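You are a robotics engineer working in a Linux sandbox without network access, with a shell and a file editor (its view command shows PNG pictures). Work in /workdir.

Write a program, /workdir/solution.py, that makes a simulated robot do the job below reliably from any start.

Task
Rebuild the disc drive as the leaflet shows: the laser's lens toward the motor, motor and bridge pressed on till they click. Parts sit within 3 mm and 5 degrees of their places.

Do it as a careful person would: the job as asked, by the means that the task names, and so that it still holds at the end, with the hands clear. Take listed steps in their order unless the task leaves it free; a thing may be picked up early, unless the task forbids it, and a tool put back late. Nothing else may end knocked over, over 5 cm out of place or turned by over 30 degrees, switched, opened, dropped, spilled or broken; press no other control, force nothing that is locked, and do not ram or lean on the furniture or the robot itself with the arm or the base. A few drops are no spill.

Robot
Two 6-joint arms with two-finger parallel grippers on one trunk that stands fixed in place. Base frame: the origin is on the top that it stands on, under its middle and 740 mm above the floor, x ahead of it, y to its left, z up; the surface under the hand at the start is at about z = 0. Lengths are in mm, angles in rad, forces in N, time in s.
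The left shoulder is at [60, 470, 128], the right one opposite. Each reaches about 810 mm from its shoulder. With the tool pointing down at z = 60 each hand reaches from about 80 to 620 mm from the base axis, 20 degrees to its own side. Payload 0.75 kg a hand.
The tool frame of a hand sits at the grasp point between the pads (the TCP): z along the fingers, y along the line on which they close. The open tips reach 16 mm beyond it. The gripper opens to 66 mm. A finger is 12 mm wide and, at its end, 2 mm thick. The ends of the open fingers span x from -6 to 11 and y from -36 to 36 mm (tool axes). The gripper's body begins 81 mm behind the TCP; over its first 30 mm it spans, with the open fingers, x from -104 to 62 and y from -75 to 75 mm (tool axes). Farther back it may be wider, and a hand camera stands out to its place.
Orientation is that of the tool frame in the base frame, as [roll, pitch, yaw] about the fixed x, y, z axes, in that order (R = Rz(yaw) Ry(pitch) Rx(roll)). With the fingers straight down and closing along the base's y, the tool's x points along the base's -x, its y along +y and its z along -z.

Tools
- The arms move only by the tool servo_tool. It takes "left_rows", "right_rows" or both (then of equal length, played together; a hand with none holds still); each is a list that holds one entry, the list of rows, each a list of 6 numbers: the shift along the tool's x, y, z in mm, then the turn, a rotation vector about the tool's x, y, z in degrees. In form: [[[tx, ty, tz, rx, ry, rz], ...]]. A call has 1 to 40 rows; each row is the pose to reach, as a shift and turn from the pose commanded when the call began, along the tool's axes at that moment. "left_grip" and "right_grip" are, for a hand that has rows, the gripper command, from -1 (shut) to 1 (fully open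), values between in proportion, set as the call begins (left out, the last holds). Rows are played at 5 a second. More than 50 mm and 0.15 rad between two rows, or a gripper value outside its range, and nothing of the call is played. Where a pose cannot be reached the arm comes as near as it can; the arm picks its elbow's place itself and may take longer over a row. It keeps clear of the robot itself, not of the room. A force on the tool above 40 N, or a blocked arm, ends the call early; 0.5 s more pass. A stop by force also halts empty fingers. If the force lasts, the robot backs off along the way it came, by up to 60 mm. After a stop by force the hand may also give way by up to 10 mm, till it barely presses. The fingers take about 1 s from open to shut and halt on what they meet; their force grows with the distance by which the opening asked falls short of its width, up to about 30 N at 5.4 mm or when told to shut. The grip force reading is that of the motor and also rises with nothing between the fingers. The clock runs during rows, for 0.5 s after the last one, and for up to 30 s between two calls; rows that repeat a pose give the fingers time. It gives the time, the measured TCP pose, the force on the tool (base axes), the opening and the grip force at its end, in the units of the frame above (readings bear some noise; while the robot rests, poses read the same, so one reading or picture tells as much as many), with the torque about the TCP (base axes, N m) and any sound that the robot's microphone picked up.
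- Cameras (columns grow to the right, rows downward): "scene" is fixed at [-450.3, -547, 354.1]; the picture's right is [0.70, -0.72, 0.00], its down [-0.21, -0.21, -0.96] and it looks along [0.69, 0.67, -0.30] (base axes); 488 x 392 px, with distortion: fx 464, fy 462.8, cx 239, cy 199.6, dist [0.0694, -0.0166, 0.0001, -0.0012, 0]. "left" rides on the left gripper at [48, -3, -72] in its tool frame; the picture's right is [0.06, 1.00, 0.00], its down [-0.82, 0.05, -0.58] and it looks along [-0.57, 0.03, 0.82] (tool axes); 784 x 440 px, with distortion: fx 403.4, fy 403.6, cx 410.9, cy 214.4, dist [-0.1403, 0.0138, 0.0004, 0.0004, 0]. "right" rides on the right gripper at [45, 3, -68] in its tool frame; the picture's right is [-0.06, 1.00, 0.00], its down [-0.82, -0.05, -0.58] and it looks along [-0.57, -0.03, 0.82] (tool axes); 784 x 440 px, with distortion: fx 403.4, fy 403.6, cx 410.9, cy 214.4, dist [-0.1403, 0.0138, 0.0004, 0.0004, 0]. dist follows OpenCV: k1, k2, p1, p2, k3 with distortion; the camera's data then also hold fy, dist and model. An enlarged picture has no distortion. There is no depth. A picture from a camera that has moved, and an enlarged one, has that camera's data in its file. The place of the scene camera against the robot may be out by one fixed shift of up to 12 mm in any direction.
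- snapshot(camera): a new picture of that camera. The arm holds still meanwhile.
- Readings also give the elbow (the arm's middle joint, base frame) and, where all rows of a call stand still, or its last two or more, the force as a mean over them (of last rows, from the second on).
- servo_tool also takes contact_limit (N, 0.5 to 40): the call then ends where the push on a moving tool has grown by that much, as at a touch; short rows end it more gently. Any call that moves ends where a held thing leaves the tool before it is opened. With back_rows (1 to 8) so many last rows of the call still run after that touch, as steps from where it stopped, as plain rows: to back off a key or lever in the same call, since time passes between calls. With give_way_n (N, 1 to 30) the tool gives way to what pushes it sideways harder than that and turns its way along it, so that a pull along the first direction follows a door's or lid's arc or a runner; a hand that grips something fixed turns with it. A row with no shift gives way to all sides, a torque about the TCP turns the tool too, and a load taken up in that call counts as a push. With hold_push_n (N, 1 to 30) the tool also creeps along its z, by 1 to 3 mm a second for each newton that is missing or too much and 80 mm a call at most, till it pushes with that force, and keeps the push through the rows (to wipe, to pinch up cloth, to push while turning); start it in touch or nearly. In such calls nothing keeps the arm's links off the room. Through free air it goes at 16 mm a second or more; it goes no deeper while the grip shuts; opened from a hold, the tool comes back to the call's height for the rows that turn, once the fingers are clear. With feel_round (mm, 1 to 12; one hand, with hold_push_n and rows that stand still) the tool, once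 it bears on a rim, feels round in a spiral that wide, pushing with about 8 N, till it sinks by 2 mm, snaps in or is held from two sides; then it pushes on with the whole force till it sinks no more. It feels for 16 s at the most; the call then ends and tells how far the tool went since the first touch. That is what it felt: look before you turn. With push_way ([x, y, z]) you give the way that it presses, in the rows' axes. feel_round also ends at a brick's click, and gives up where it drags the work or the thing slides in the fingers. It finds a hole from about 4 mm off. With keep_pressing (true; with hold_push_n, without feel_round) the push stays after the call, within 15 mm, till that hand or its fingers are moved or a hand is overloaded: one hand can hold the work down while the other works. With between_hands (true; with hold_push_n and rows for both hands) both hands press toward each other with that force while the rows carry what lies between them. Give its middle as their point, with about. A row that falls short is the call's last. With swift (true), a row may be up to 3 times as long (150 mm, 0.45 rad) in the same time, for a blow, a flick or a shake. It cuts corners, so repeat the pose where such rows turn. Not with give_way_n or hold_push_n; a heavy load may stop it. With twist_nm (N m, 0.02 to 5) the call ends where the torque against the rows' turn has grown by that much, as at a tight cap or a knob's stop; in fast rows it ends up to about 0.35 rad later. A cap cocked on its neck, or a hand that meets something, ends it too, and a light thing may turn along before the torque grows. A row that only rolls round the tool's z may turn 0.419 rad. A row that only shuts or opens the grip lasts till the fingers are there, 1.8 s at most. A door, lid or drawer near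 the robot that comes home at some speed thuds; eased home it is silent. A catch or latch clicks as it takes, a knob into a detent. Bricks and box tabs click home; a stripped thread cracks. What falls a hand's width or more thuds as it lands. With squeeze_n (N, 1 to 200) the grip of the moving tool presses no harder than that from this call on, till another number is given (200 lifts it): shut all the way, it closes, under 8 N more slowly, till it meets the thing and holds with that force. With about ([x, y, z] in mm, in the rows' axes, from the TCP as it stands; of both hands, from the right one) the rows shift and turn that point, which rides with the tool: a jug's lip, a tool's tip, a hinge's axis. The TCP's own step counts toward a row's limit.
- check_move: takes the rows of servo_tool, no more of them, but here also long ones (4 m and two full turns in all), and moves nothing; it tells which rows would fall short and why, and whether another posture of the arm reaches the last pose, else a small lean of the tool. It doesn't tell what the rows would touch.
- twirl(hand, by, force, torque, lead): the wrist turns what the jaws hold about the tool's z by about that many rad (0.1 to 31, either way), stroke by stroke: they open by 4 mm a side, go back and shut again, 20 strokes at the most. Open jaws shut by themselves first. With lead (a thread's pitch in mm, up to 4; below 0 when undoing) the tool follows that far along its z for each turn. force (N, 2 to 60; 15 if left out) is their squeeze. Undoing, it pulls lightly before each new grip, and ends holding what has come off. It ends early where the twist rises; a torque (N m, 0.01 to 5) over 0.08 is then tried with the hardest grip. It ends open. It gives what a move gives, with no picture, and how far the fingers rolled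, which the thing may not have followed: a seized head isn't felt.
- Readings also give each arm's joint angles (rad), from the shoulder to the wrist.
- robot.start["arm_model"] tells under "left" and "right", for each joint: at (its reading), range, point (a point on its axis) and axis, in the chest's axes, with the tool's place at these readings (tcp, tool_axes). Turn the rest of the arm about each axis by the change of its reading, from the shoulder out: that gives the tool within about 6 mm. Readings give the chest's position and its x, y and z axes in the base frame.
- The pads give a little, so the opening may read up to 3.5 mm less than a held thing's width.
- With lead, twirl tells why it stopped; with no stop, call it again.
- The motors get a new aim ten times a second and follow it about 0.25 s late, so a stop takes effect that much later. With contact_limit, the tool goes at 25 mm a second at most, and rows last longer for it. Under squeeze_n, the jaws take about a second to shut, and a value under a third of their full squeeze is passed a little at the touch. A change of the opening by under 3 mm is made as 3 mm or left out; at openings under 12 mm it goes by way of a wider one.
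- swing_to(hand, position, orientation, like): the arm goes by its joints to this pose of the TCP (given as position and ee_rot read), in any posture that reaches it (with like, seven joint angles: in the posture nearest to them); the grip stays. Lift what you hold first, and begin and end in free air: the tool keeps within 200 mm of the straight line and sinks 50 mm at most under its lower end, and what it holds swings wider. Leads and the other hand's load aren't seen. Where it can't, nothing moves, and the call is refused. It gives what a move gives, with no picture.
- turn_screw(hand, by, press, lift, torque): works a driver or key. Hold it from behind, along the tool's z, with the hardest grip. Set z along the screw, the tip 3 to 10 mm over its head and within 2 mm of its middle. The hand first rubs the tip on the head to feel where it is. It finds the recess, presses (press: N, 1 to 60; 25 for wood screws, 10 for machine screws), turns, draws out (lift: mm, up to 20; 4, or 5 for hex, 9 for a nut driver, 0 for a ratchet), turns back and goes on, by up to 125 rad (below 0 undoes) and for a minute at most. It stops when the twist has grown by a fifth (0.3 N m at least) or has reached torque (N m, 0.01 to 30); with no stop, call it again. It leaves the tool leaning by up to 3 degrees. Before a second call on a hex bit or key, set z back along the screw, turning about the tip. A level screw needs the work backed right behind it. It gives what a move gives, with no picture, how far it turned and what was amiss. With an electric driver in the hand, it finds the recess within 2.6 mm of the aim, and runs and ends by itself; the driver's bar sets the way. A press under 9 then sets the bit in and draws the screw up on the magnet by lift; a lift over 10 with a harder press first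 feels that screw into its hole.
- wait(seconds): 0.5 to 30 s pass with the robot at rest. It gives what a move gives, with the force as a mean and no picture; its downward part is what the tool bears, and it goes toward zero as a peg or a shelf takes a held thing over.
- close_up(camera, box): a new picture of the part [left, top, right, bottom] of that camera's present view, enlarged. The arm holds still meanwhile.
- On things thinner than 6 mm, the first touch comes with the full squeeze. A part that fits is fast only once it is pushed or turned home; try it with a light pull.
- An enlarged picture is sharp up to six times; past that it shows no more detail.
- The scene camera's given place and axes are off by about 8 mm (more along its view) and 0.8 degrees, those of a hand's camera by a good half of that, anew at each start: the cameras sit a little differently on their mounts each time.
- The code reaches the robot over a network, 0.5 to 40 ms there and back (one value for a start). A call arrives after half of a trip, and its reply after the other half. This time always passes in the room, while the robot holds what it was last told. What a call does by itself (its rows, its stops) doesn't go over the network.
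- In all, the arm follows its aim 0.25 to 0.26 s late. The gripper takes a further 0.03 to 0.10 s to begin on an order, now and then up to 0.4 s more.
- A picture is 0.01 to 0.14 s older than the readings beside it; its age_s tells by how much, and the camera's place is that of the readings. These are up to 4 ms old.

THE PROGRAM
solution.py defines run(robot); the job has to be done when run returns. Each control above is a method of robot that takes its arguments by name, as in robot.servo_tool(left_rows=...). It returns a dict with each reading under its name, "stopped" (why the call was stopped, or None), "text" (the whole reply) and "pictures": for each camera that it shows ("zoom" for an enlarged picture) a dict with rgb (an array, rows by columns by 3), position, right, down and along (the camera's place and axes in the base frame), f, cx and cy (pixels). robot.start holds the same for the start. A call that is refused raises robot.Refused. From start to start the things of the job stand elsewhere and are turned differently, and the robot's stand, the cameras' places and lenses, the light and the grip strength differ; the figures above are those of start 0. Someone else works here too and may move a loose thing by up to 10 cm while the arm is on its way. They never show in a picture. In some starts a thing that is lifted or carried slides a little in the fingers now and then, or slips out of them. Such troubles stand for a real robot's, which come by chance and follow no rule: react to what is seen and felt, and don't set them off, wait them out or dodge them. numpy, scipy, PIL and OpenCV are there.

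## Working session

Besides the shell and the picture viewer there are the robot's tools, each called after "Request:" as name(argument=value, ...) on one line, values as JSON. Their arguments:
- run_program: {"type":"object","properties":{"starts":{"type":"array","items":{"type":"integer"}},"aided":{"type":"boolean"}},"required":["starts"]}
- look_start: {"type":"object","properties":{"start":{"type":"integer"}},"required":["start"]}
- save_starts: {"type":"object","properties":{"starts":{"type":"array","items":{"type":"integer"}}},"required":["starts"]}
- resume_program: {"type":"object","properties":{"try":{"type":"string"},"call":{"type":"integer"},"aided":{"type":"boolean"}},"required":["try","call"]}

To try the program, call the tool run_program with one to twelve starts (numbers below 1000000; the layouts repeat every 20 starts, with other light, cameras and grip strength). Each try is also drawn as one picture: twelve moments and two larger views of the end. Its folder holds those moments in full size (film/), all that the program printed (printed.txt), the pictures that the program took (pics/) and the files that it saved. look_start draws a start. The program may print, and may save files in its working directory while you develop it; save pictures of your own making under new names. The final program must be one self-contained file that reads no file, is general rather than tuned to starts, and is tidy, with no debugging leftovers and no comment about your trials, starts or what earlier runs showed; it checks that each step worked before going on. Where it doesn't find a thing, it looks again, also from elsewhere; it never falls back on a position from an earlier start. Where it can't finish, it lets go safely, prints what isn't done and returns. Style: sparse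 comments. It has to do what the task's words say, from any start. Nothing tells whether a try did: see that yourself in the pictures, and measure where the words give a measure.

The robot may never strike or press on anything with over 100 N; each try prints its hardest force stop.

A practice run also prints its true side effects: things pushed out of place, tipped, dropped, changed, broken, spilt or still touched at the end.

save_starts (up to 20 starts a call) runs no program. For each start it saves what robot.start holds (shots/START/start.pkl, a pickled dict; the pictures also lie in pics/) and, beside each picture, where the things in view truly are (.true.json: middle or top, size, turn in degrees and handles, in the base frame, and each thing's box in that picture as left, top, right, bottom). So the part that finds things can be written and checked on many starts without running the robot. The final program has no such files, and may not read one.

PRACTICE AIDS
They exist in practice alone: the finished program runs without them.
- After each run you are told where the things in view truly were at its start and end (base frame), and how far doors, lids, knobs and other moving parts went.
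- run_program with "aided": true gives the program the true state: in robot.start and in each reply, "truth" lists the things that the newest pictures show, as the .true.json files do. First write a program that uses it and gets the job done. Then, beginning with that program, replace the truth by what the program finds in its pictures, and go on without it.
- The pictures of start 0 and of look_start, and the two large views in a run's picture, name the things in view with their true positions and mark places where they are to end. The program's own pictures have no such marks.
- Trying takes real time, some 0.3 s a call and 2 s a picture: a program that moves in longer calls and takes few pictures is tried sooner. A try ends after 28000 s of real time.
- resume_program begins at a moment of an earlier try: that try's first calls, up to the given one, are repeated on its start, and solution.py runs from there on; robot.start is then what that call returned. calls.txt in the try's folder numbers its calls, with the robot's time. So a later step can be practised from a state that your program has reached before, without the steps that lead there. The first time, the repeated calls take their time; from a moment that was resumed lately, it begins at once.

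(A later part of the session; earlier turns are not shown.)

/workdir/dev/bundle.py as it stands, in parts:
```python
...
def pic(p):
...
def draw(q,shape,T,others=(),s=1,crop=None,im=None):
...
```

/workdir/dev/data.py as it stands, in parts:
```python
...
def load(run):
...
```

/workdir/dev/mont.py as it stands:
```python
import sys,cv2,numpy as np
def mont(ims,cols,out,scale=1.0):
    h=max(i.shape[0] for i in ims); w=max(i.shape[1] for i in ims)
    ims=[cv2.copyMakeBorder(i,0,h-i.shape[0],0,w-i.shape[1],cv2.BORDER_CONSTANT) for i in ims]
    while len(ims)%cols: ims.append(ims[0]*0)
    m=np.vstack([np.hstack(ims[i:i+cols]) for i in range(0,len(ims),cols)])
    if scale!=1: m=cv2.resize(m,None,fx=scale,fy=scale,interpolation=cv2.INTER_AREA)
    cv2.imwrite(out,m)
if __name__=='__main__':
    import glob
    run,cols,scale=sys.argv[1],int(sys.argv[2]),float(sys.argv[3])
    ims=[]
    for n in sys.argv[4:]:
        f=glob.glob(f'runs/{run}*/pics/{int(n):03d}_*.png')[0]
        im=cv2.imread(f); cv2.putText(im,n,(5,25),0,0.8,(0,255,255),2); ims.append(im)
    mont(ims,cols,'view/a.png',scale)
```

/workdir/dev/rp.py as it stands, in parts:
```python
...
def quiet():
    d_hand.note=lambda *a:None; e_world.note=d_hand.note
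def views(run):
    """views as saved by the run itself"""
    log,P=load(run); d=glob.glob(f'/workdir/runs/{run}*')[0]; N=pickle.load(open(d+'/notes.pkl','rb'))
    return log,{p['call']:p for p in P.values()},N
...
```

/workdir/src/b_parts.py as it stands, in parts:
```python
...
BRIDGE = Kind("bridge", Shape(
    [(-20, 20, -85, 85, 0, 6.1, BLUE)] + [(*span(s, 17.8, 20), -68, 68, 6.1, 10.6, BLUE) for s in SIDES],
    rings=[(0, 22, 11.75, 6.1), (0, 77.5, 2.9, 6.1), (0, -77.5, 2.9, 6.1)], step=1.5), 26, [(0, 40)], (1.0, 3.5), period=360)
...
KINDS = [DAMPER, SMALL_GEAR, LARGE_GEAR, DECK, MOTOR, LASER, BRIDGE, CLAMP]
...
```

```bash
cd /workdir && cat dev/p.sh dev/cm.py dev/rp.py dev/bundle.py dev/fit_deck.py dev/cmds.py; ls runs/013_start1 runs/013_start6
```

```text
#!/bin/sh
# p.sh RUN from to : the notes of a run between two calls
grep -v " bench \| spot \| fingers " /workdir/runs/$1*/printed.txt | awk -v a=${2:-0} -v b=${3:-9999} '{ if ($1+0>0) n=$1+0; if (n>=a && n<=b) print }' | sed 's/  */ /g; s/\[ /[/g' | cut -c1-${4:-150}
"""cm.py RUN cols scale [x0,y0,x1,y1] calls... : pictures by call number"""
import sys; sys.path.insert(0,'/workdir/dev')
from data import *
from mont import mont
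run,cols,scale=sys.argv[1],int(sys.argv[2]),float(sys.argv[3]); a=sys.argv[4:]
box=list(map(int,a.pop(0).split(','))) if ',' in a[0] else [0,0,784,440]
log,P=load(run); C={p['call']:p for p in P.values()}; ims=[]
for n in a:
    im=cv2.imread(C[int(n)]['file'])[box[1]:box[3],box[0]:box[2]]
    im=cv2.resize((255*(im/255.)**0.8).astype(np.uint8),None,fx=scale,fy=scale,interpolation=cv2.INTER_CUBIC if scale>1 else cv2.INTER_AREA)
    cv2.putText(im,n,(5,20),0,0.6,(0,255,255),2); ims.append(im)
mont(ims,cols,'/workdir/view/a.png')
"""replays the Hands of a job run; gives views by call number"""
from bundle import *
import pickle,glob,time
from g_job import *
import d_hand,e_world,os
def quiet():
    d_hand.note=lambda *a:None; e_world.note=d_hand.note
def views(run):
    """views as saved by the run itself"""
    log,P=load(run); d=glob.glob(f'/workdir/runs/{run}*')[0]; N=pickle.load(open(d+'/notes.pkl','rb'))
    return log,{p['call']:p for p in P.values()},N
class Fake:
    def __init__(s,run):
        s.log,s.P,s.N=views(run); s.start=dict(s.log[0][2]); d=glob.glob(f'/workdir/runs/{run}*')[0]
        s.start['pictures']={c:{**p,'rgb':cv2.imread(f'{d}/pics/000_{c}.png')[:,:,::-1].copy()} for c,p in s.start['pictures'].items()}
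    def snapshot(s,camera):
        p=s.P[s.n]; return {'pictures':{camera:{**p,'rgb':cv2.imread(p['file'])[:,:,::-1].copy()}}}
def replay(run,calls,side=None):
    F=Fake(run); H={h:Hand(F,h) for h in('left','right')}; out={}
    for n in sorted(F.P):
        if n>max(calls): break
        h=H[F.P[n]['hand']]
        if side and h.side!=side: continue
        if n in calls or len(h.sightings)<6:
            F.n=n; h.take(F.P[n]['read']); v=h.look(); v.mount=h.mount; v.opening=h.opening
            if n in calls: out[n]=v
    return out,F
import sys; sys.path[:0]=['/workdir/dev','/workdir/src']
from data import load,rgb
from a_vision import *
from mont import mont
np.set_printoptions(precision=2,suppress=True,linewidth=170)
def pic(p):
    rgb(p); q=Picture(p)
    if not p['zoom']:
        m=np.zeros(q.covered.shape,np.uint8); dy=(-18,-25) if p['hand']=='right' else (0,0)
        if p['hand']=='right': polys=[[(0,270),(265,148),(283,195),(210,440),(0,440)],[(548,132),(784,225),(784,440),(635,440),(538,180)]]
        else: polys=[[(0,185),(282,110),(290,160),(200,440),(0,440)],[(530,124),(784,205),(784,440),(600,440),(520,165)]]
        for a in polys: cv2.fillPoly(m,[np.array(a)],1)
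        q.covered=m>0
    return q
def draw(q,shape,T,others=(),s=1,crop=None,im=None):
    if im is None:
        im=cv2.resize((255*(q.rgb[:,:,::-1]/255.)**0.7).astype(np.uint8),None,fx=s,fy=s,interpolation=cv2.INTER_CUBIC)
    o=Outline(q,shape,T,others)
    if len(o.P)<2: return im
    o.seek(T,3); r,w,J=o.misfit(T,1.8); uv,n=o.drawn(T)
    for (u,v),ww in zip(uv,w):
        cv2.circle(im,(int(((u+.5)*s-.5)*16),int(((v+.5)*s-.5)*16)),12,(0,255,0) if ww>0.3 else (0,0,255),-1,cv2.LINE_AA,4)
    if crop:
        a=np.maximum((uv.min(0)-crop)*s,0).astype(int); b=((uv.max(0)+crop)*s).astype(int); im=im[a[1]:b[1],a[0]:b[0]]
    return im
def bundle(make,th,free,views,scales=(4,3,2,1.8,1.8),pw=None,others=None):
    """views: list of [picture,T]"""
    th=dict(th); th0=dict(th); nf=len(free)
    for scale in scales:
        shp=make(th); alt=[make({**th,k:th[k]+0.002}) for k in free]
        for it in range(2):
          if it: shp=make(th); alt=[make({**th,k:th[k]+0.002}) for k in free]
          S=np.eye(nf)*0.5; g=0.5*np.array([th[k]-th0[k] for k in free]); keep=[]
          for i,v in enumerate(views):
            q,T=v[:2]; o=Outline(q,shp,T,v[2] if len(v)>2 else ()); o.seek(T,scale+2); r,w,J=o.misfit(T,scale); eye=inv(T)[:3,3]
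            Jt=np.zeros((len(r),nf))
            n0=len(shp.edges(eye)[0])
            for j,a in enumerate(alt):
                Pa=a.edges(eye)[0]
                if len(Pa)==n0: Jt[:,j]=(J[:,:3]*((Pa[o.index]-o.P)@T[:3,:3].T)).sum(1)/0.002
            A=J.T@(J*w[:,None])+belief(30,10 if pw is None else pw); B=J.T@(Jt*w[:,None]); b=J.T@(w*r); Ai=np.linalg.inv(A)
            S+=Jt.T@(Jt*w[:,None])-B.T@Ai@B; g+=Jt.T@(w*r)-B.T@Ai@b; keep.append((Ai,B,b,w.mean()))
          d=-np.linalg.solve(S,g) if nf else np.zeros(0)
          for k,x in zip(free,d): th[k]+=x
          for v,(Ai,B,b,_) in zip(views,keep): v[1]=moved(v[1],-Ai@(b+B@d))
    sd=np.sqrt(np.diag(np.linalg.inv(S))) if nf else []
    print('scores',np.array([k[3] for k in keep]))
    print(', '.join(f'{k}={th[k]:.2f}({s:.2f})' for k,s in zip(free,sd)))
    return th
from rp import *
import replay as old
quiet()
def make(t):
    globals().update(t)
    return Shape([(-L, L, -W, W, 0, h, DARK), (rx, 0, ro, h, rz, WHITE)] + [(ra, rb, *span(s, ri, W), h, rt, DARK) for s in SIDES],
      [(0, 44, *span(s, 20.3, 23.8), 5, 8, DARK) for s in SIDES]+[(rx,0,rin,h,rz+.01,DARK)]
      +[(f0,i0,-fy,fy,h,iz-.05,WHITE),(i1,f1,-fy,fy,h,iz-.05,WHITE)]+[(f0,f1,*span(s,iy,fy),h,iz-.05,WHITE) for s in SIDES],
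      [(s * hx, u * hy, hr, h) for s in SIDES for u in SIDES] + [(rx, 0, rin, rz)],
      oblong(i0,i1,-iy,iy,iz)+[((x,-18,fz),(x,18,fz)) for x in (f0,f1)],1.5)
th=dict(L=56,W=28,h=3.9,rx=-20,ro=16.6,rin=14.8,rz=8.9,ra=-38,rb=40,ri=25.7,rt=10.7,hx=48,hy=20,hr=3.1,f0=10.5,f1=39.8,fy=19.6,fz=8.9,i0=13.5,i1=36.5,iy=16.5,iz=7.4)
if not os.path.exists('deckv.pkl'):
    out=[]
    F=old.Fake('004'); H=Hand(F,'left')
    for n in [19,3,13]+list(range(70,91)):
        if n not in F.P or F.P[n]['zoom'] or F.P[n]['hand']!='left': continue
        F.at(n,H); v=H.look([Thing(DECK,pose(p=(-50,230,16))),Thing(BRIDGE,pose(p=(85,220,16)))])
        if n>=70: out.append([v.picture,v.back@pose(p=(-50,230,16)),v.camera,n])
    V,_=replay('009_start1',[152,158,162,175,181],'left')
    for n,v in V.items(): out.append([v.picture,v.back@pose(p={175:(-3.5,22,41.5),181:(-4,22,32.3)}.get(n,(-50,230,16))),v.camera,n])
    V,_=replay('009_start4',[356,366,394,408,414],'left')
    for n,v in V.items(): out.append([v.picture,v.back@pose(p={408:(-3,21.5,41.5),414:(-3,21.5,32.3)}.get(n,(-50,230,16))),v.camera,n])
    pickle.dump(out,open('deckv.pkl','wb'))
D=pickle.load(open('deckv.pkl','rb')); S=make(th); vs=[]
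for q,T,C,n in D:
    u=unit(T[:3,3]); fits=[locate(q,S,moved(T,np.r_[u*d,0,0,0]),belief(6,3),12,tries=2) for d in(-4,-2,0,2,4)]
    f=max(fits,key=lambda f:f.score); print(n,[round(f.score,2) for f in fits],(C@f.T)[:3,3],f.count)
    if f.score>.5: vs.append([q,f.T,(),C,n])
th=bundle(make,th,[k for k in th if k not in('L','W','fy')],vs,scales=(2.5,1.8,1.8))
for v in vs: print(v[4],(v[3]@v[1])[:3,3],end='; ')
S=make(th); mont([draw(v[0],S,v[1],s=2,crop=8)[:700,:700] for v in vs[-7:-5]+vs[1:2]],3,'../view/a.png')
import sys; sys.path[:0]=['/workdir/src','/workdir/dev']
import pickle,glob
from g_job import *
np.set_printoptions(precision=1,suppress=True,linewidth=170)
def commands(run):
    """per servo call: (call, side, q_cmd rows, q read, force, torque, stopped, kw); commands are exact only after a stop"""
    log=pickle.load(open(glob.glob(f'/workdir/runs/{run}*')[0]+'/log.pkl','rb'))
    class R: start=log[0][2]
    A={s:Arm(R,s) for s in('left','right')}; out=[]
    for i,(n,kw,rep) in enumerate(log):
        if n!='servo_tool': continue
        s='left' if 'left_rows' in kw else 'right'; a=A[s]; q0=a.q
        aims=[a.command@pose(rot(np.radians(r[3:])),r[:3]) for r in kw[s+'_rows'][0]]
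        a.take(rep); a.command=a.read if a.stopped else aims[-1]
        out.append(dict(call=i,side=s,cmd=np.array([a.joints(T) for T in aims]),q0=q0,q=a.q,F=a.force,M=np.array(rep[s+'_ft_torque']),stopped=a.stopped,kw=kw,arm=a,read=a.read,heard=rep.get('heard')))
    return out
if __name__=='__main__':
    for c in commands(sys.argv[1]):
        if int(sys.argv[2])<=c['call']<=int(sys.argv[3]):
            a=c['arm']; J=jacobian(lambda q:gap(a.forward(q),c['read']),c['q']); tau=J[:3].T@c['F']/1000+J[3:].T@c['M']
            print(c['call'],c['side'][0],len(c['cmd']),'dq',(c['q']-c['q0'])*1e3,'lead',(c['cmd'][-1]-c['q'])*1e3,'tau',tau,'F',c['F'],c['heard'] or '','STOP' if c['stopped'] else '')
runs/013_start1:
calls.txt
film
film.png
log.pkl
notes.pkl
pics
printed.txt
solution.py
state_104.bin
state_154.bin
state_181.bin
state_204.bin
state_246.bin
state_279.bin
state_29.bin
state_303.bin
state_360.bin
state_52.bin
state_81.bin

runs/013_start6:
calls.txt
film
film.png
log.pkl
notes.pkl
pics
printed.txt
solution.py
state_127.bin
state_185.bin
state_214.bin
state_248.bin
state_279.bin
state_28.bin
state_314.bin
state_347.bin
state_61.bin
state_96.bin
```

```bash
cd /workdir && dev/p.sh 013_start6 290 430 170
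```

```text
295 in hand motor score 0.61 n 180 change [0.9 -0.1 -0.4 0.3 -0. 0. ] open 25.2 True
295 line up [-0.8 -1.5 15.4] turn 0.9
297 in hand motor score 0.59 n 179 change [0.1 0. -0.3 -0.2 -0.1 0. ] open 25.2 True
297 line up [0.9 -1. 9.2] turn 0.7
299 in hand motor score 0.59 n 180 change [-0. -0. 0.1 0. 0.1 0.3] open 25.2 True
299 line up [0.3 -0.2 8.3] turn 1.0
301 in hand motor score 0.58 n 179 change [0.1 -0. 0.1 0. 0.6 0.1] open 25.2 True
301 lowered to -1.5 [0.6 -0.8 1.2] turn 1.1 force [-0.2 -2. 9.9] None 
302 press [-1. 0.6 0.1] [0.3 -0.8 14.2] None 
303 press [-0.9 0.3 -0. ] [-1.1 2.5 19.1] None 
304 press [-0.9 0.5 -1.5] [-2.3 5. 21.3] None 
305 press [-0.8 0.3 -1.6] [-3.5 7.4 22.9] None 
306 press [-0.9 -0.7 -3. ] [-1.9 4.6 22.1] None 
307 press [-0.8 -1. -3.4] [-2.5 7.8 24.6] None 
308 press [-0.6 -1.3 -3.9] [-2.9 7.8 25.8] None 
309 press [-0.3 -1.6 -4. ] [-3.4 8.2 32.9] None 
310 press [-0.3 -1.7 -4. ] [-2.6 9.4 35.6] None 
314 verify motor [-19.7 22. 28. ] yaw 0.1 tilt 2.3 q 0.31 (e 0.59 c 0.27) off [0.3 0. 1. ]
314 ===== laser block t 461.4
314 plan right cost 1.5 rest tool [-65. -282. 31.] [-0.02 -0.01 -1. ] [-0.46 -0.89 0.02]
320 inspect laser block [-66.6 -280.7 7.3] yaw -27.8 tilt 1.9 q 0.75 (e 0.84 c 0.79) moved [0.7 3.7 -0. ]
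320 plan right cost 3.1 seat tool [-65. -278. 32.] [-0.03 -0.01 -1. ] [-0.47 -0.88 0.02]
323 take miss [-1. 0. 0.8] None [0.5 0.8 2.1]
324 gripped 20.9 33.0
329 in hand laser block score 0.78 n 189 change [0.4 -0.6 -1.7 2.2 -0.5 1. ] open 20.9 True
329 line up [1.2 1.6 18.3] turn 3.1
333 in hand laser block score 0.82 n 189 change [0.1 -0.1 -0.1 0.3 0.1 0.3] open 20.9 True
333 line up [1.2 1. 8.5] turn 0.6
335 in hand laser block score 0.77 n 189 change [-0. -0. 0. 0.3 -0.1 0.1] open 20.9 True
335 line up [0.1 0.6 8.4] turn 0.4
337 in hand laser block score 0.80 n 190 change [0. 0.2 -0.3 -0.7 -0.2 -0.4] open 20.9 True
337 lowered to -1.5 [0.6 0.1 3.9] turn 0.8 force [1.3 2.2 12.8] None 
339 in hand laser block score 0.80 n 190 change [-0.1 -0.1 0.3 0.1 -0.1 0. ] open 20.9 True
339 line up [0.1 1.7 14.1] turn 1.0
342 in hand laser block score 0.81 n 189 change [0. -0.1 -0. 0.3 0.2 0.3] open 20.9 True
342 line up [0.7 0.4 9.3] turn 0.5
344 in hand laser block score 0.72 n 190 change [0.5 0.1 -0.6 -0.4 1.5 -0.5] open 20.9 True
344 lowered to -1.5 [0.5 0.1 1. ] turn 1.3 force [2.7 6.1 9.6] None 
347 verify laser block [26. 23. 25.1] yaw 0.5 tilt 2.3 q 0.61 (e 0.86 c 0.50) off [1. 1. -1.8]
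347 ===== bridge t 504.6
347 plan left cost 9.0 rest tool [80. 221. 42.] [0.03 -0.59 -0.81] [0.04 0.81 -0.59]
353 inspect bridge [84.6 222.1 18. ] yaw 0.0 tilt 0.6 q 0.40 (e 0.86 c 0.21) moved [4.2 8.4 -2.8]
353 plan left cost 0.5 seat tool [85. 219. 35.] [-0.01 0. -1. ] [0. 1. 0.]
356 inspect bridge [84.1 223.5 18.7] yaw 0.0 tilt 6.0 q 0.53 (e 0.80 c 0.45) moved [-0. 1.4 0.7]
356 plan left cost 0.4 seat tool [86. 221. 36.] [-0.1 -0. -0.99] [-0. 1. -0.]
359 take miss [-0.2 -0.1 -0.7] None [0.9 -0.2 2.2]
360 gripped 39.4 33.4
366 in hand bridge score 0.73 n 429 change [-0.5 0.6 0.7 -5.9 0.5 -0. ] open 39.4 True
366 line up [-0.6 1.1 18.8] turn 5.7
370 in hand bridge score 0.73 n 423 change [2.4 0.5 -1.3 -5. -0.2 0. ] open 39.4 True
370 line up [3.3 1.6 14.3] turn 4.7
372 in hand bridge score 0.74 n 380 change [0.1 0. -0.1 -0.4 0. 0. ] open 39.4 True
372 line up [1.1 -1.1 12.6] turn 0.5
376 in hand bridge score 0.74 n 377 change [-0.1 -0. 0. 0. -0. -0. ] open 39.4 True
376 line up [2.1 -1.6 11.9] turn 0.3
379 in hand bridge score 0.73 n 377 change [0. 0. -0. -0. 0. -0.] open 39.4 True
379 line up [1.3 -1.2 11.3] turn 0.3
381 in hand bridge score 0.74 n 377 change [0. -0. 0. 0. -0. 0.] open 39.4 True
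381 line up [0.7 -1.4 13.1] turn 0.4
386 in hand bridge score 0.71 n 391 change [0.3 -0. -0.3 0.2 1.1 0.1] open 39.4 True
386 lowered to -1.5 [1.6 -0.4 10.6] turn 0.3 force [-2.1 3.8 -1.1] stopped in row 7 (left hand): the force on the tool changed by as much as was asked; the commanded pose
388 in hand bridge score 0.72 n 429 change [-1.7 -0. 0.1 0.4 0.1 -0. ] open 39.4 True
388 line up [2.8 -5.8 26. ] turn 1.2
392 in hand bridge score 0.70 n 392 change [1.7 0. -0.2 -0.4 -0.1 0. ] open 39.4 True
392 line up [1.6 0. 13.7] turn 0.7
395 in hand bridge score 0.70 n 390 change [-0. -0. 0. 0.1 -0. 0. ] open 39.4 True
395 line up [0.7 -1.5 13.5] turn 0.4
399 in hand bridge score 0.71 n 390 change [0. -0. 0. 0.1 -0. -0. ] open 39.4 True
399 line up [0.3 -0.9 13.6] turn 0.2
401 in hand bridge score 0.71 n 407 change [0.4 0. -0.4 -0.3 1.2 0.1] open 39.4 True
401 lowered to -1.5 [1.8 -2.3 10.7] turn 0.1 force [-0.8 3.8 -1.4] stopped in row 8 (left hand): the force on the tool changed by as much as was asked; the commanded pose
403 in hand bridge score 0.68 n 394 change [0.2 0. 0. -0.2 -0.2 0. ] open 39.4 True
403 line up [3.9 -2.2 17.4] turn 0.5
407 in hand bridge score 0.70 n 385 change [-0.3 -0.1 0. 0.4 0.1 -0. ] open 39.4 True
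407 line up [0.7 0. 12.3] turn 0.4
409 in hand bridge score 0.70 n 408 change [0.3 -0. -0.4 0.1 0.8 0.1] open 39.4 True
409 lowered to -1.5 [2.8 -2.4 10.5] turn 0.4 force [0.7 1.3 19. ] None 
411 in hand bridge score 0.68 n 414 change [-0.2 -0. 0.1 0.4 0. -0. ] open 39.3 True
411 line up [5.4 -4.4 17.9] turn 0.9
414 in hand bridge score 0.70 n 411 change [0.2 0. -0.1 -0.3 0. 0. ] open 39.3 True
414 line up [1.4 -0.9 12.7] turn 0.3
416 in hand bridge score 0.69 n 408 change [-0. -0. 0. 0. -0. 0.] open 39.3 True
416 line up [1.2 -0.9 11.1] turn 0.2
419 in hand bridge score 0.69 n 398 change [0.1 -0. -0. -0.1 0. -0. ] open 39.3 True
419 line up [0.8 -0.8 13.5] turn 0.4
421 in hand bridge score 0.67 n 394 change [-0.1 0. -0. -0.1 0. 0. ] open 39.3 True
421 line up [0.5 -0.8 12.7] turn 0.3
423 in hand bridge score 0.67 n 404 change [0.3 0. -0.3 -0.4 1.1 0.1] open 39.3 True
423 lowered to -1.5 [2.1 -2.5 10.8] turn 0.8 force [1.7 0.5 19.3] None 
trouble: the bridge would not go in
426 search 84.0 left [-30. 94. 199.] ['bridge']
430 plan right cost 133.3 seat tool [2. -24. 29.] [0.02 0.63 -0.77] [-0.05 0.77 0.63]
```

```bash
cd /workdir && dev/p.sh 013_start1 300 372 190; python3 dev/cm.py 013_start6 2 1.0 356 372 386 409
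```

```text
300 in hand laser block score 0.79 n 224 change [-0.4 -0.2 0.5 0.7 -0.6 0.4] open 30.8 True
300 lowered to -1.5 [1.1 0.8 -0. ] turn 1.2 force [2. 5.7 10.1] None 
303 verify laser block [26.7 21.9 24.7] yaw -0.0 tilt 2.1 q 0.57 (e 0.79 c 0.52) off [1.7 -0.1 -2.2]
303 ===== bridge t 477.4
303 plan left cost 263.6 seat tool [86. 224. 35.] [0. 0. -1.] [0. -1. -0.]
309 inspect bridge [85.5 220.5 17.7] yaw -0.1 tilt 3.5 q 0.57 (e 0.81 c 0.49) moved [-0.9 -0.8 1.9]
309 plan left cost 1.1 seat tool [84. 218. 35.] [0.06 -0.01 -1. ] [0. 1. -0.01]
trouble: there is no free way
318 plan left cost 2.1 seat tool [84. 221. 36.] [0.06 -0.18 -0.98] [0.01 0.98 -0.18]
trouble: there is no free way
327 plan left cost 2.5 seat tool [84. 213. 35.] [0.06 0.29 -0.96] [-0.02 0.96 0.29]
330 inspect bridge [84.7 220.7 17.2] yaw 0.0 tilt 0.4 q 0.67 (e 0.87 c 0.58) moved [-0.4 0.2 -0.5]
330 plan left cost 0.4 seat tool [85. 215. 34.] [-0.01 0.17 -0.98] [0. 0.99 0.17]
333 take miss [0.8 -0.3 0.2] None [1.4 -2. 2.4]
334 gripped 39.1 32.1
340 in hand bridge score 0.78 n 482 change [-0.4 0.1 0.1 -0.6 0. -0.1] open 39.1 True
340 line up [-0.9 -1.2 20.2] turn 1.1
343 in hand bridge score 0.79 n 481 change [0.1 0. 0.1 -0.1 -0.1 0. ] open 39.1 True
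343 line up [-1.1 0.7 12.5] turn 0.2
345 in hand bridge score 0.79 n 483 change [0. -0. -0. 0. 0. -0.] open 39.1 True
345 line up [-0.5 0.8 13.2] turn 0.1
347 in hand bridge score 0.77 n 481 change [0.1 -0. -0.1 -0.1 -0. -0. ] open 39.1 True
347 lowered to -1.5 [-0.6 0.4 1.4] turn 0.3 force [-0.5 -2.7 9.2] None 
348 press [1.2 -1. -0.2] [0.5 -2.1 15.1] None 
349 press [1.2 -1.3 -0.2] [-0.3 -0.8 17. ] None 
350 press [1.2 -1.3 -0.3] [-0.6 -1.7 19.7] None 
351 press [1.1 -0.7 -1.2] [-1.7 2.2 23.3] None 
352 press [1.2 -0.8 -1.2] [-2.7 3.2 26.1] None 
353 press [1.2 -1. -1.2] [-1.9 5.5 28.8] None 
354 press [1.2 -1.1 -1.2] [-2.5 3.5 31.1] None 
355 press [1.3 -1.2 -1.3] [-3.2 4.1 32.7] None 
356 press [1.1 -1.4 -1.2] [-2.4 5.2 34.7] None 
360 verify bridge [-21.7 0.2 51.6] yaw 0.5 tilt 4.1 q 0.60 (e 0.83 c 0.52) off [-1.7 0.2 1.6]
360 ===== disc clamp t 537.4
360 plan left cost 5.7 seat tool [-13. -189. 39.] [0.37 -0.39 -0.85] [-0.6 0.59 -0.53]
trouble: there is no free way
361 plan left cost 7.1 seat tool [-11. -191. 39.] [0.29 -0.31 -0.9 ] [-0.64 0.64 -0.43]
364 inspect disc clamp [-7.4 -193.8 8.1] yaw -7.2 tilt 1.0 q 0.41 (e 0.63 c 0.43) moved [0.7 0.4 0.6]
364 plan left cost 4.8 seat tool [-11. -189. 39.] [0.33 -0.42 -0.85] [-0.52 0.67 -0.53]
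367 inspect disc clamp [-6.5 -195.9 7.1] yaw -3.2 tilt 2.3 q 0.53 (e 0.73 c 0.54) moved [0.7 -1.9 -1.1]
367 plan left cost 4.8 seat tool [-10. -192. 38.] [0.3 -0.33 -0.9 ] [-0.6 0.67 -0.44]
370 take miss [0.4 -0.1 -0.5] None [-1.3 7.5 0.1]
371 gripped 16.3 32.3
```

View /workdir/view/a.png

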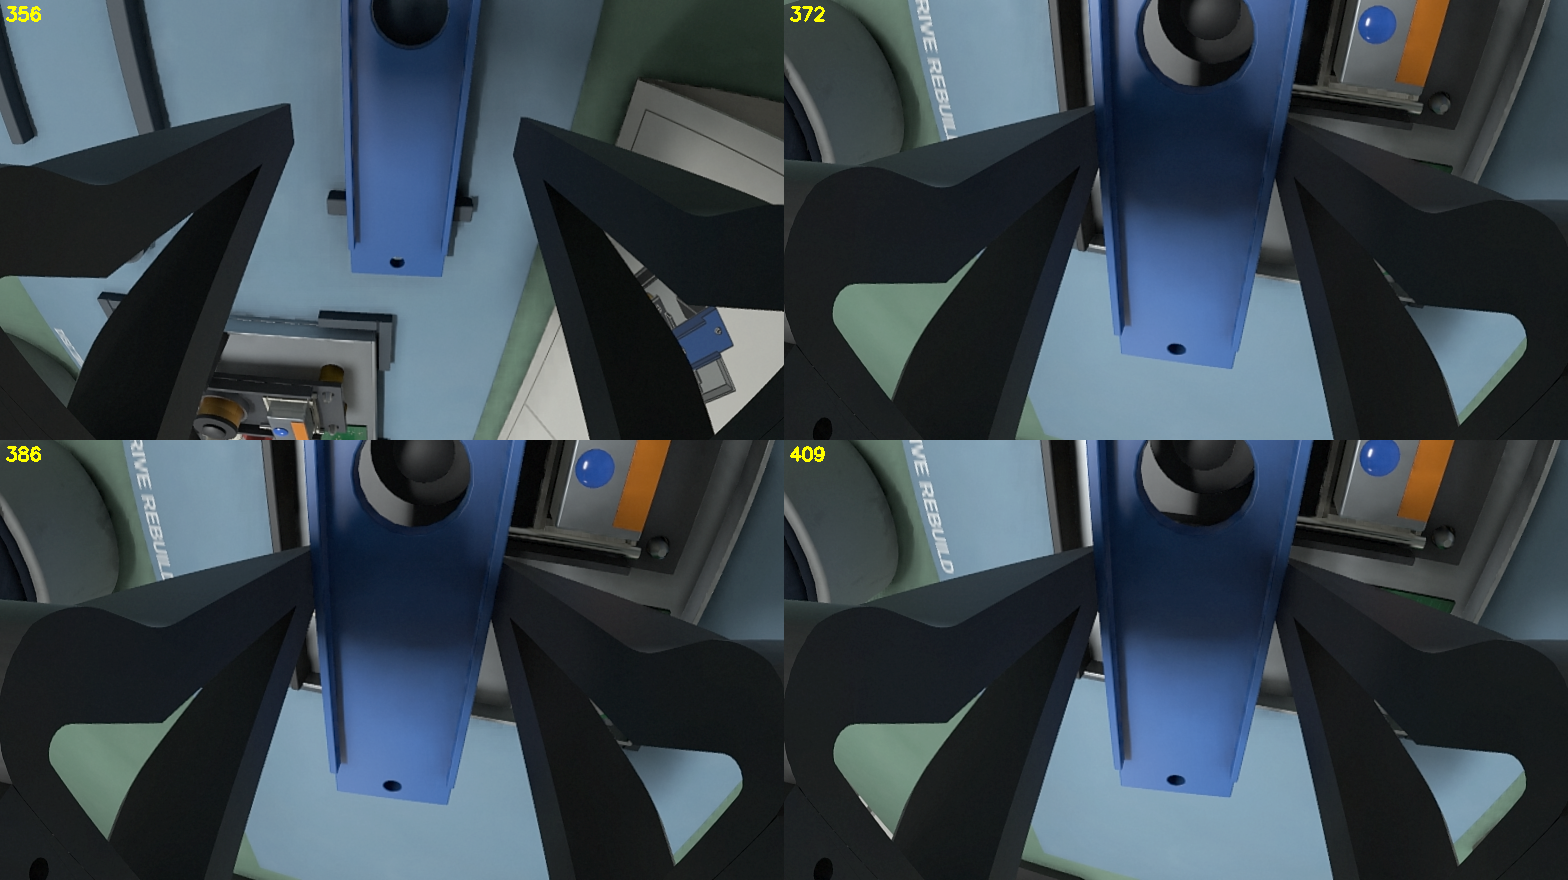

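```bash
cd /workdir/dev && cat data.py && cat > t_br.py <<'E'
from rp import *
quiet()
out=[]
for run,calls in (('013_start1',(340,347)),('013_start6',(366,372))):
    log,P,N=views(run)
    for n in N:
        if n[0]=='hand' and n[1] in calls:
            p=P[n[1]]; q=pic(p); q.covered[:]=False
            im=draw(q,BRIDGE.shape,n[3],s=2)[:, 520:1120]; cv2.putText(im,str(n[1]),(5,20),0,0.6,(0,255,255),2); out.append(im)
mont(out[1:],3,'../view/a.png')
E
python3 t_br.py
```

```text
import pickle,glob,json,cv2,numpy as np,os
from scipy.spatial.transform import Rotation as Rot
def load(run):
    d=glob.glob(f'/workdir/runs/{run}*')[0]
    log=pickle.load(open(d+'/log.pkl','rb'))
    files=sorted(glob.glob(d+'/pics/*.png'))
    files=[f for f in files if not os.path.basename(f).startswith('000_')]
    out={}; last=log[0][2]; k=0; cam=None
    for i,(name,kw,r) in enumerate(log):
        if 'left_position' in r: last=r
        if name in('snapshot','close_up'):
            f=files[k]; k+=1
            p=dict(list(r['pictures'].values())[0]); p['file']=f; p['hand']=kw['camera']; p['read']=last; p['call']=i; p['zoom']=name=='close_up'
            out[int(os.path.basename(f).split('_')[0])]=p
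    return log,out
def rgb(p):
    if 'rgb' not in p: p['rgb']=cv2.imread(p['file'])[:,:,::-1].copy()
    return p['rgb']
def Tof(p):
    T=np.eye(4); T[:3,:3]=Rot.from_matrix(np.array([p['right'],p['down'],p['along']]).T).as_matrix(); T[:3,3]=p['position']; return T
def Kof(p):
    return np.array([[p['f'],0,p['cx']],[0,p.get('fy',p['f']),p['cy']],[0,0,1.]]),np.array(p.get('dist',np.zeros(5)),float)
def rectify(p,T,z,x0,x1,y0,y1,s):
    K,D=Kof(p)
    xs=np.arange(x1,x0,-1/s); ys=np.arange(y1,y0,-1/s)
    X,Y=np.meshgrid(xs,ys,indexing='ij')
    P=np.stack([X,Y,np.full_like(X,z)],-1).reshape(-1,3)
    Pc=(P-T[:3,3])@T[:3,:3]
    uv=cv2.projectPoints(Pc,np.zeros(3),np.zeros(3),K,D)[0].reshape(*X.shape,2).astype(np.float32)
    im=cv2.remap(rgb(p)[:,:,::-1],uv[...,0],uv[...,1],cv2.INTER_CUBIC)
    for x in range(int(np.ceil(x0/10))*10,int(x1)+1,10):
        v=int((x1-x)*s); cv2.line(im,(0,v),(12,v),(0,255,255),1); cv2.putText(im,str(x),(14,v+4),0,0.35,(0,0,255),1)
        for y in range(int(np.ceil(y0/10))*10,int(y1)+1,10): cv2.circle(im,(int((y1-y)*s),v),1,(0,0,255),-1)
    for y in range(int(np.ceil(y0/10))*10,int(y1)+1,10):
        u=int((y1-y)*s); cv2.line(im,(u,0),(u,12),(0,255,255),1); cv2.putText(im,str(y),(u-10,24),0,0.35,(0,0,255),1)
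    return im
def pnp(p,P,uv):
    K,D=Kof(p); T0=np.linalg.inv(Tof(p))
    ok,r,t=cv2.solvePnP(np.array(P,float),np.array(uv,float),K,D,flags=cv2.SOLVEPNP_SQPNP)
    ok,r,t=cv2.solvePnP(np.array(P,float),np.array(uv,float),K,D,r,t,True)
    T=np.eye(4); T[:3,:3]=cv2.Rodrigues(r)[0]; T[:3,3]=t[:,0]
    e=cv2.projectPoints(np.array(P,float),r,t,K,D)[0][:,0]-uv
    return np.linalg.inv(T),e
```

View /workdir/view/a.png

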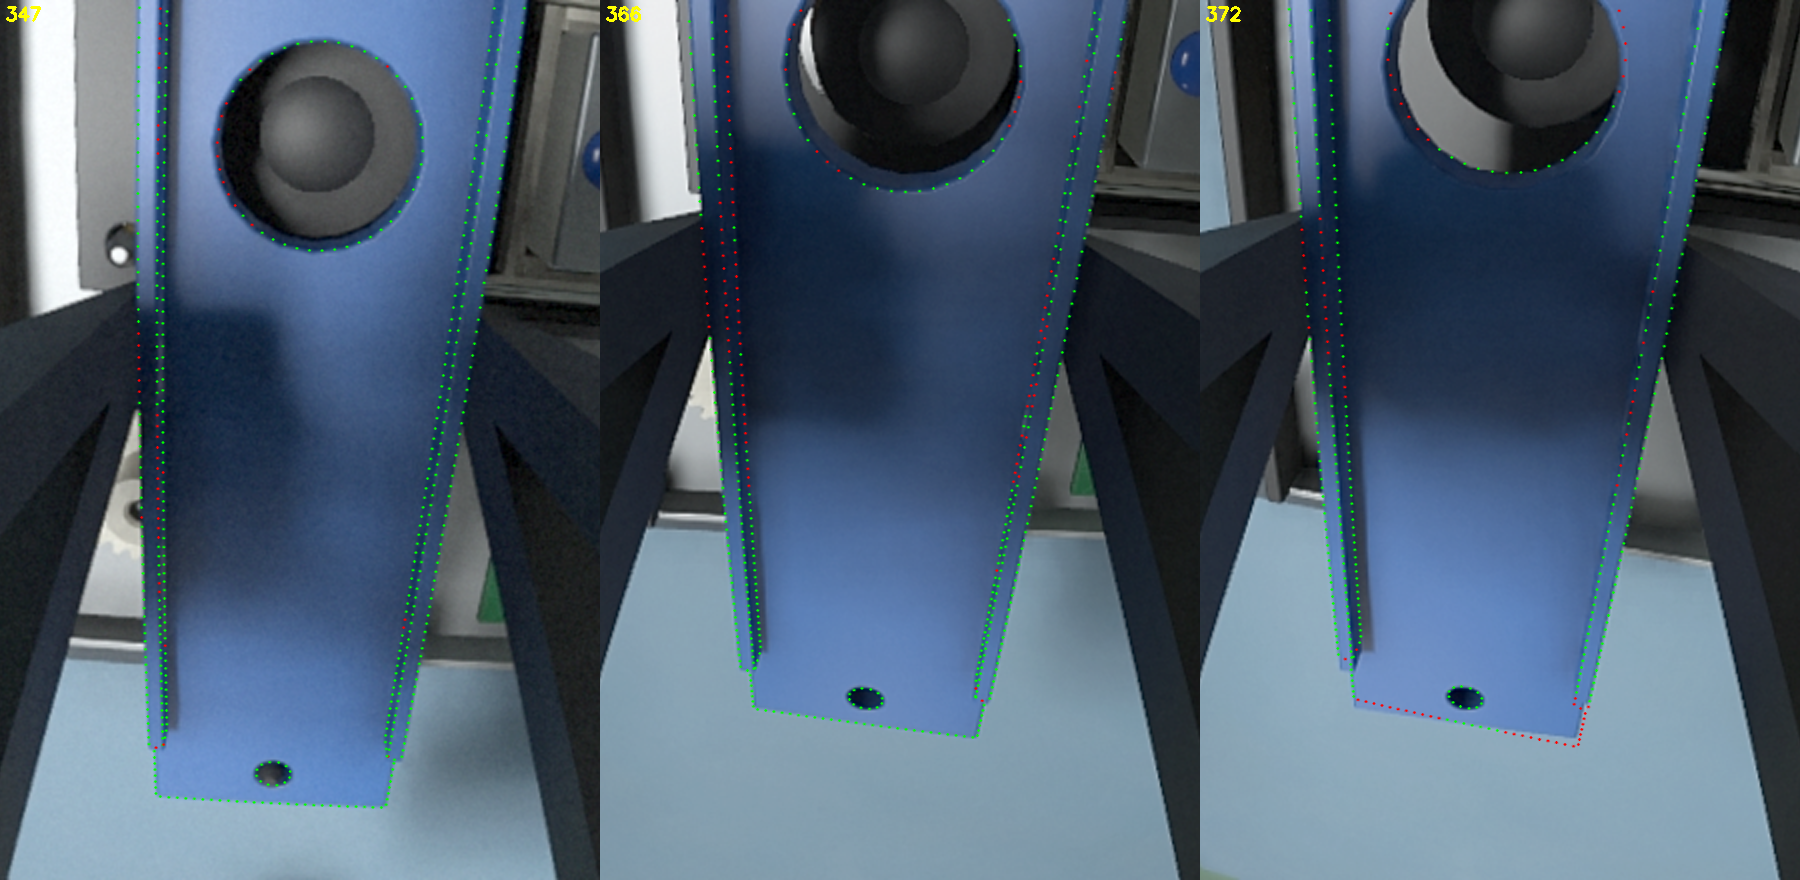

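```bash
cd /workdir/dev && python3 - <<'E'
import json,glob
seen={}
for f in glob.glob('/workdir/shots/1/pics/*.true.json')+glob.glob('/workdir/shots/2/pics/*.true.json'):
    d=json.load(open(f))
    for t in (d if isinstance(d,list) else d.get('things',d.get('truth'))):
        seen[t['name']]={k:v for k,v in t.items() if k not in('name','box')}
for k,v in seen.items(): print(k,v)
E
cat > t_ov.py <<'E'
"""t_ov.py kind scale run:call ... overlays of noted fits"""
from rp import *
quiet()
kind=[k for k in KINDS if k.name.startswith(sys.argv[1])][0]; s=int(sys.argv[2]); out=[]; C={}
for a in sys.argv[3:]:
    run,c=a.split(':')
    if run not in C: C[run]=views(run)
    log,P,N=C[run]
    for n in N:
        if n[1]==int(c) and n[2]==kind.name:
            q=pic(P[n[1]]); q.covered[:]=False
            im=draw(q,kind.shape,n[3],s=s,crop=14); im=np.ascontiguousarray(im); cv2.putText(im,c,(5,20),0,0.6,(0,255,255),2); out.append(im)
mont(out,3,'../view/a.png')
E
python3 - <<'E'
import pickle
for r in('013_start1','013_start6'):
    N=pickle.load(open(f'/workdir/runs/{r}/notes.pkl','rb'))
    print(r,[(n[0][0],n[1],n[2][:5],round(n[5],2)) for n in N if n[2] in('motor','laser block','disc clamp')])
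E
```

```text
rubber damper {'centre': [94.0, -266.0, 14.0], 'size': [14.0, 14.0, 12.0], 'yaw': 46.0, 'tilt': 0, 'foot_top_z': [8.0, 20.0]}
laser deck {'centre': [175.0, 258.0, 22.0], 'size': [56.0, 112.0, 11.0], 'yaw': -90.0, 'tilt': 0, 'foot_top_z': [16.0, 27.0]}
laser block {'centre': [209.0, -131.0, 16.0], 'size': [32.0, 22.0, 15.0], 'yaw': 41.0, 'tilt': 0, 'foot_top_z': [8.0, 23.0]}
large gear {'centre': [311.0, -167.0, 17.0], 'size': [36.0, 36.0, 17.0], 'yaw': -90.0, 'tilt': 0, 'foot_top_z': [8.0, 25.0]}
small gear {'centre': [272.0, -264.0, 17.0], 'size': [23.0, 23.0, 17.0], 'yaw': 176.0, 'tilt': 0, 'foot_top_z': [8.0, 25.0]}
disc clamp {'centre': [220.0, 153.0, 19.0], 'size': [30.0, 30.0, 21.0], 'yaw': -48.0, 'tilt': 0, 'foot_top_z': [8.0, 29.0]}
spindle motor {'centre': [318.0, -220.0, 18.0], 'size': [27.0, 27.0, 20.0], 'yaw': 172.0, 'tilt': 0, 'foot_top_z': [8.0, 29.0]}
clamp bridge {'centre': [310.0, 248.0, 22.0], 'size': [170.0, 40.0, 11.0], 'yaw': -90.0, 'tilt': 0, 'foot_top_z': [16.0, 27.0]}
drive leaflet {'centre': [492.0, 28.0, 133.0], 'size': [420.0, 193.0, 265.0], 'yaw': -90.0, 'tilt': 0, 'foot_top_z': [0.0, 265.0]}
drive chassis {'centre': [225.0, 28.0, 34.0], 'size': [170.0, 150.0, 51.0], 'yaw': -90.0, 'tilt': 0, 'foot_top_z': [8.0, 59.0]}
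drive board {'centre': [225.0, 28.0, 8.0], 'size': [680.0, 300.0, 16.0], 'yaw': -90.0, 'tilt': 0, 'foot_top_z': [0.0, 16.0]}
yellow cloth {'centre': [299.0, -464.0, 26.0], 'corners': [[228.0, -519.0, 6.0], [331.0, -582.0, 14.0], [344.0, -387.0, 4.0], [291.0, -358.0, 1.0]], 'top_z': 83.0, 'own_corners': [[300.0, -482.0, 1.0], [291.0, -358.0, 1.0], [277.0, -543.0, 15.0], [320.0, -577.0, 1.0]], 'lies_open': 0.2}
013_start1 [('h', 261, 'motor', 0.58), ('h', 264, 'motor', 0.54), ('h', 266, 'motor', 0.57), ('s', 279, 'motor', np.float64(0.28)), ('h', 294, 'laser', 0.81), ('h', 298, 'laser', 0.81), ('h', 300, 'laser', 0.79), ('s', 303, 'laser', np.float64(0.57)), ('h', 376, 'disc ', 0.27), ('h', 379, 'disc ', 0.29), ('h', 381, 'disc ', 0.24), ('h', 383, 'disc ', 0.32), ('h', 385, 'disc ', 0.32), ('h', 388, 'disc ', 0.31), ('h', 390, 'disc ', 0.24), ('s', 393, 'disc ', np.float64(0.21))]
013_start6 [('h', 295, 'motor', 0.61), ('h', 297, 'motor', 0.59), ('h', 299, 'motor', 0.59), ('h', 301, 'motor', 0.58), ('s', 314, 'motor', np.float64(0.31)), ('h', 329, 'laser', 0.78), ('h', 333, 'laser', 0.82), ('h', 335, 'laser', 0.77), ('h', 337, 'laser', 0.8), ('h', 339, 'laser', 0.8), ('h', 342, 'laser', 0.81), ('h', 344, 'laser', 0.72), ('s', 347, 'laser', np.float64(0.61))]
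```

```bash
cd /workdir/dev && python3 t_ov.py motor 3 013_start1:261 013_start1:279 013_start6:299 && cp ../view/a.png ../view/b.png && python3 t_ov.py laser 3 013_start1:298 013_start1:303 013_start6:347
```

```text
(no output)
```

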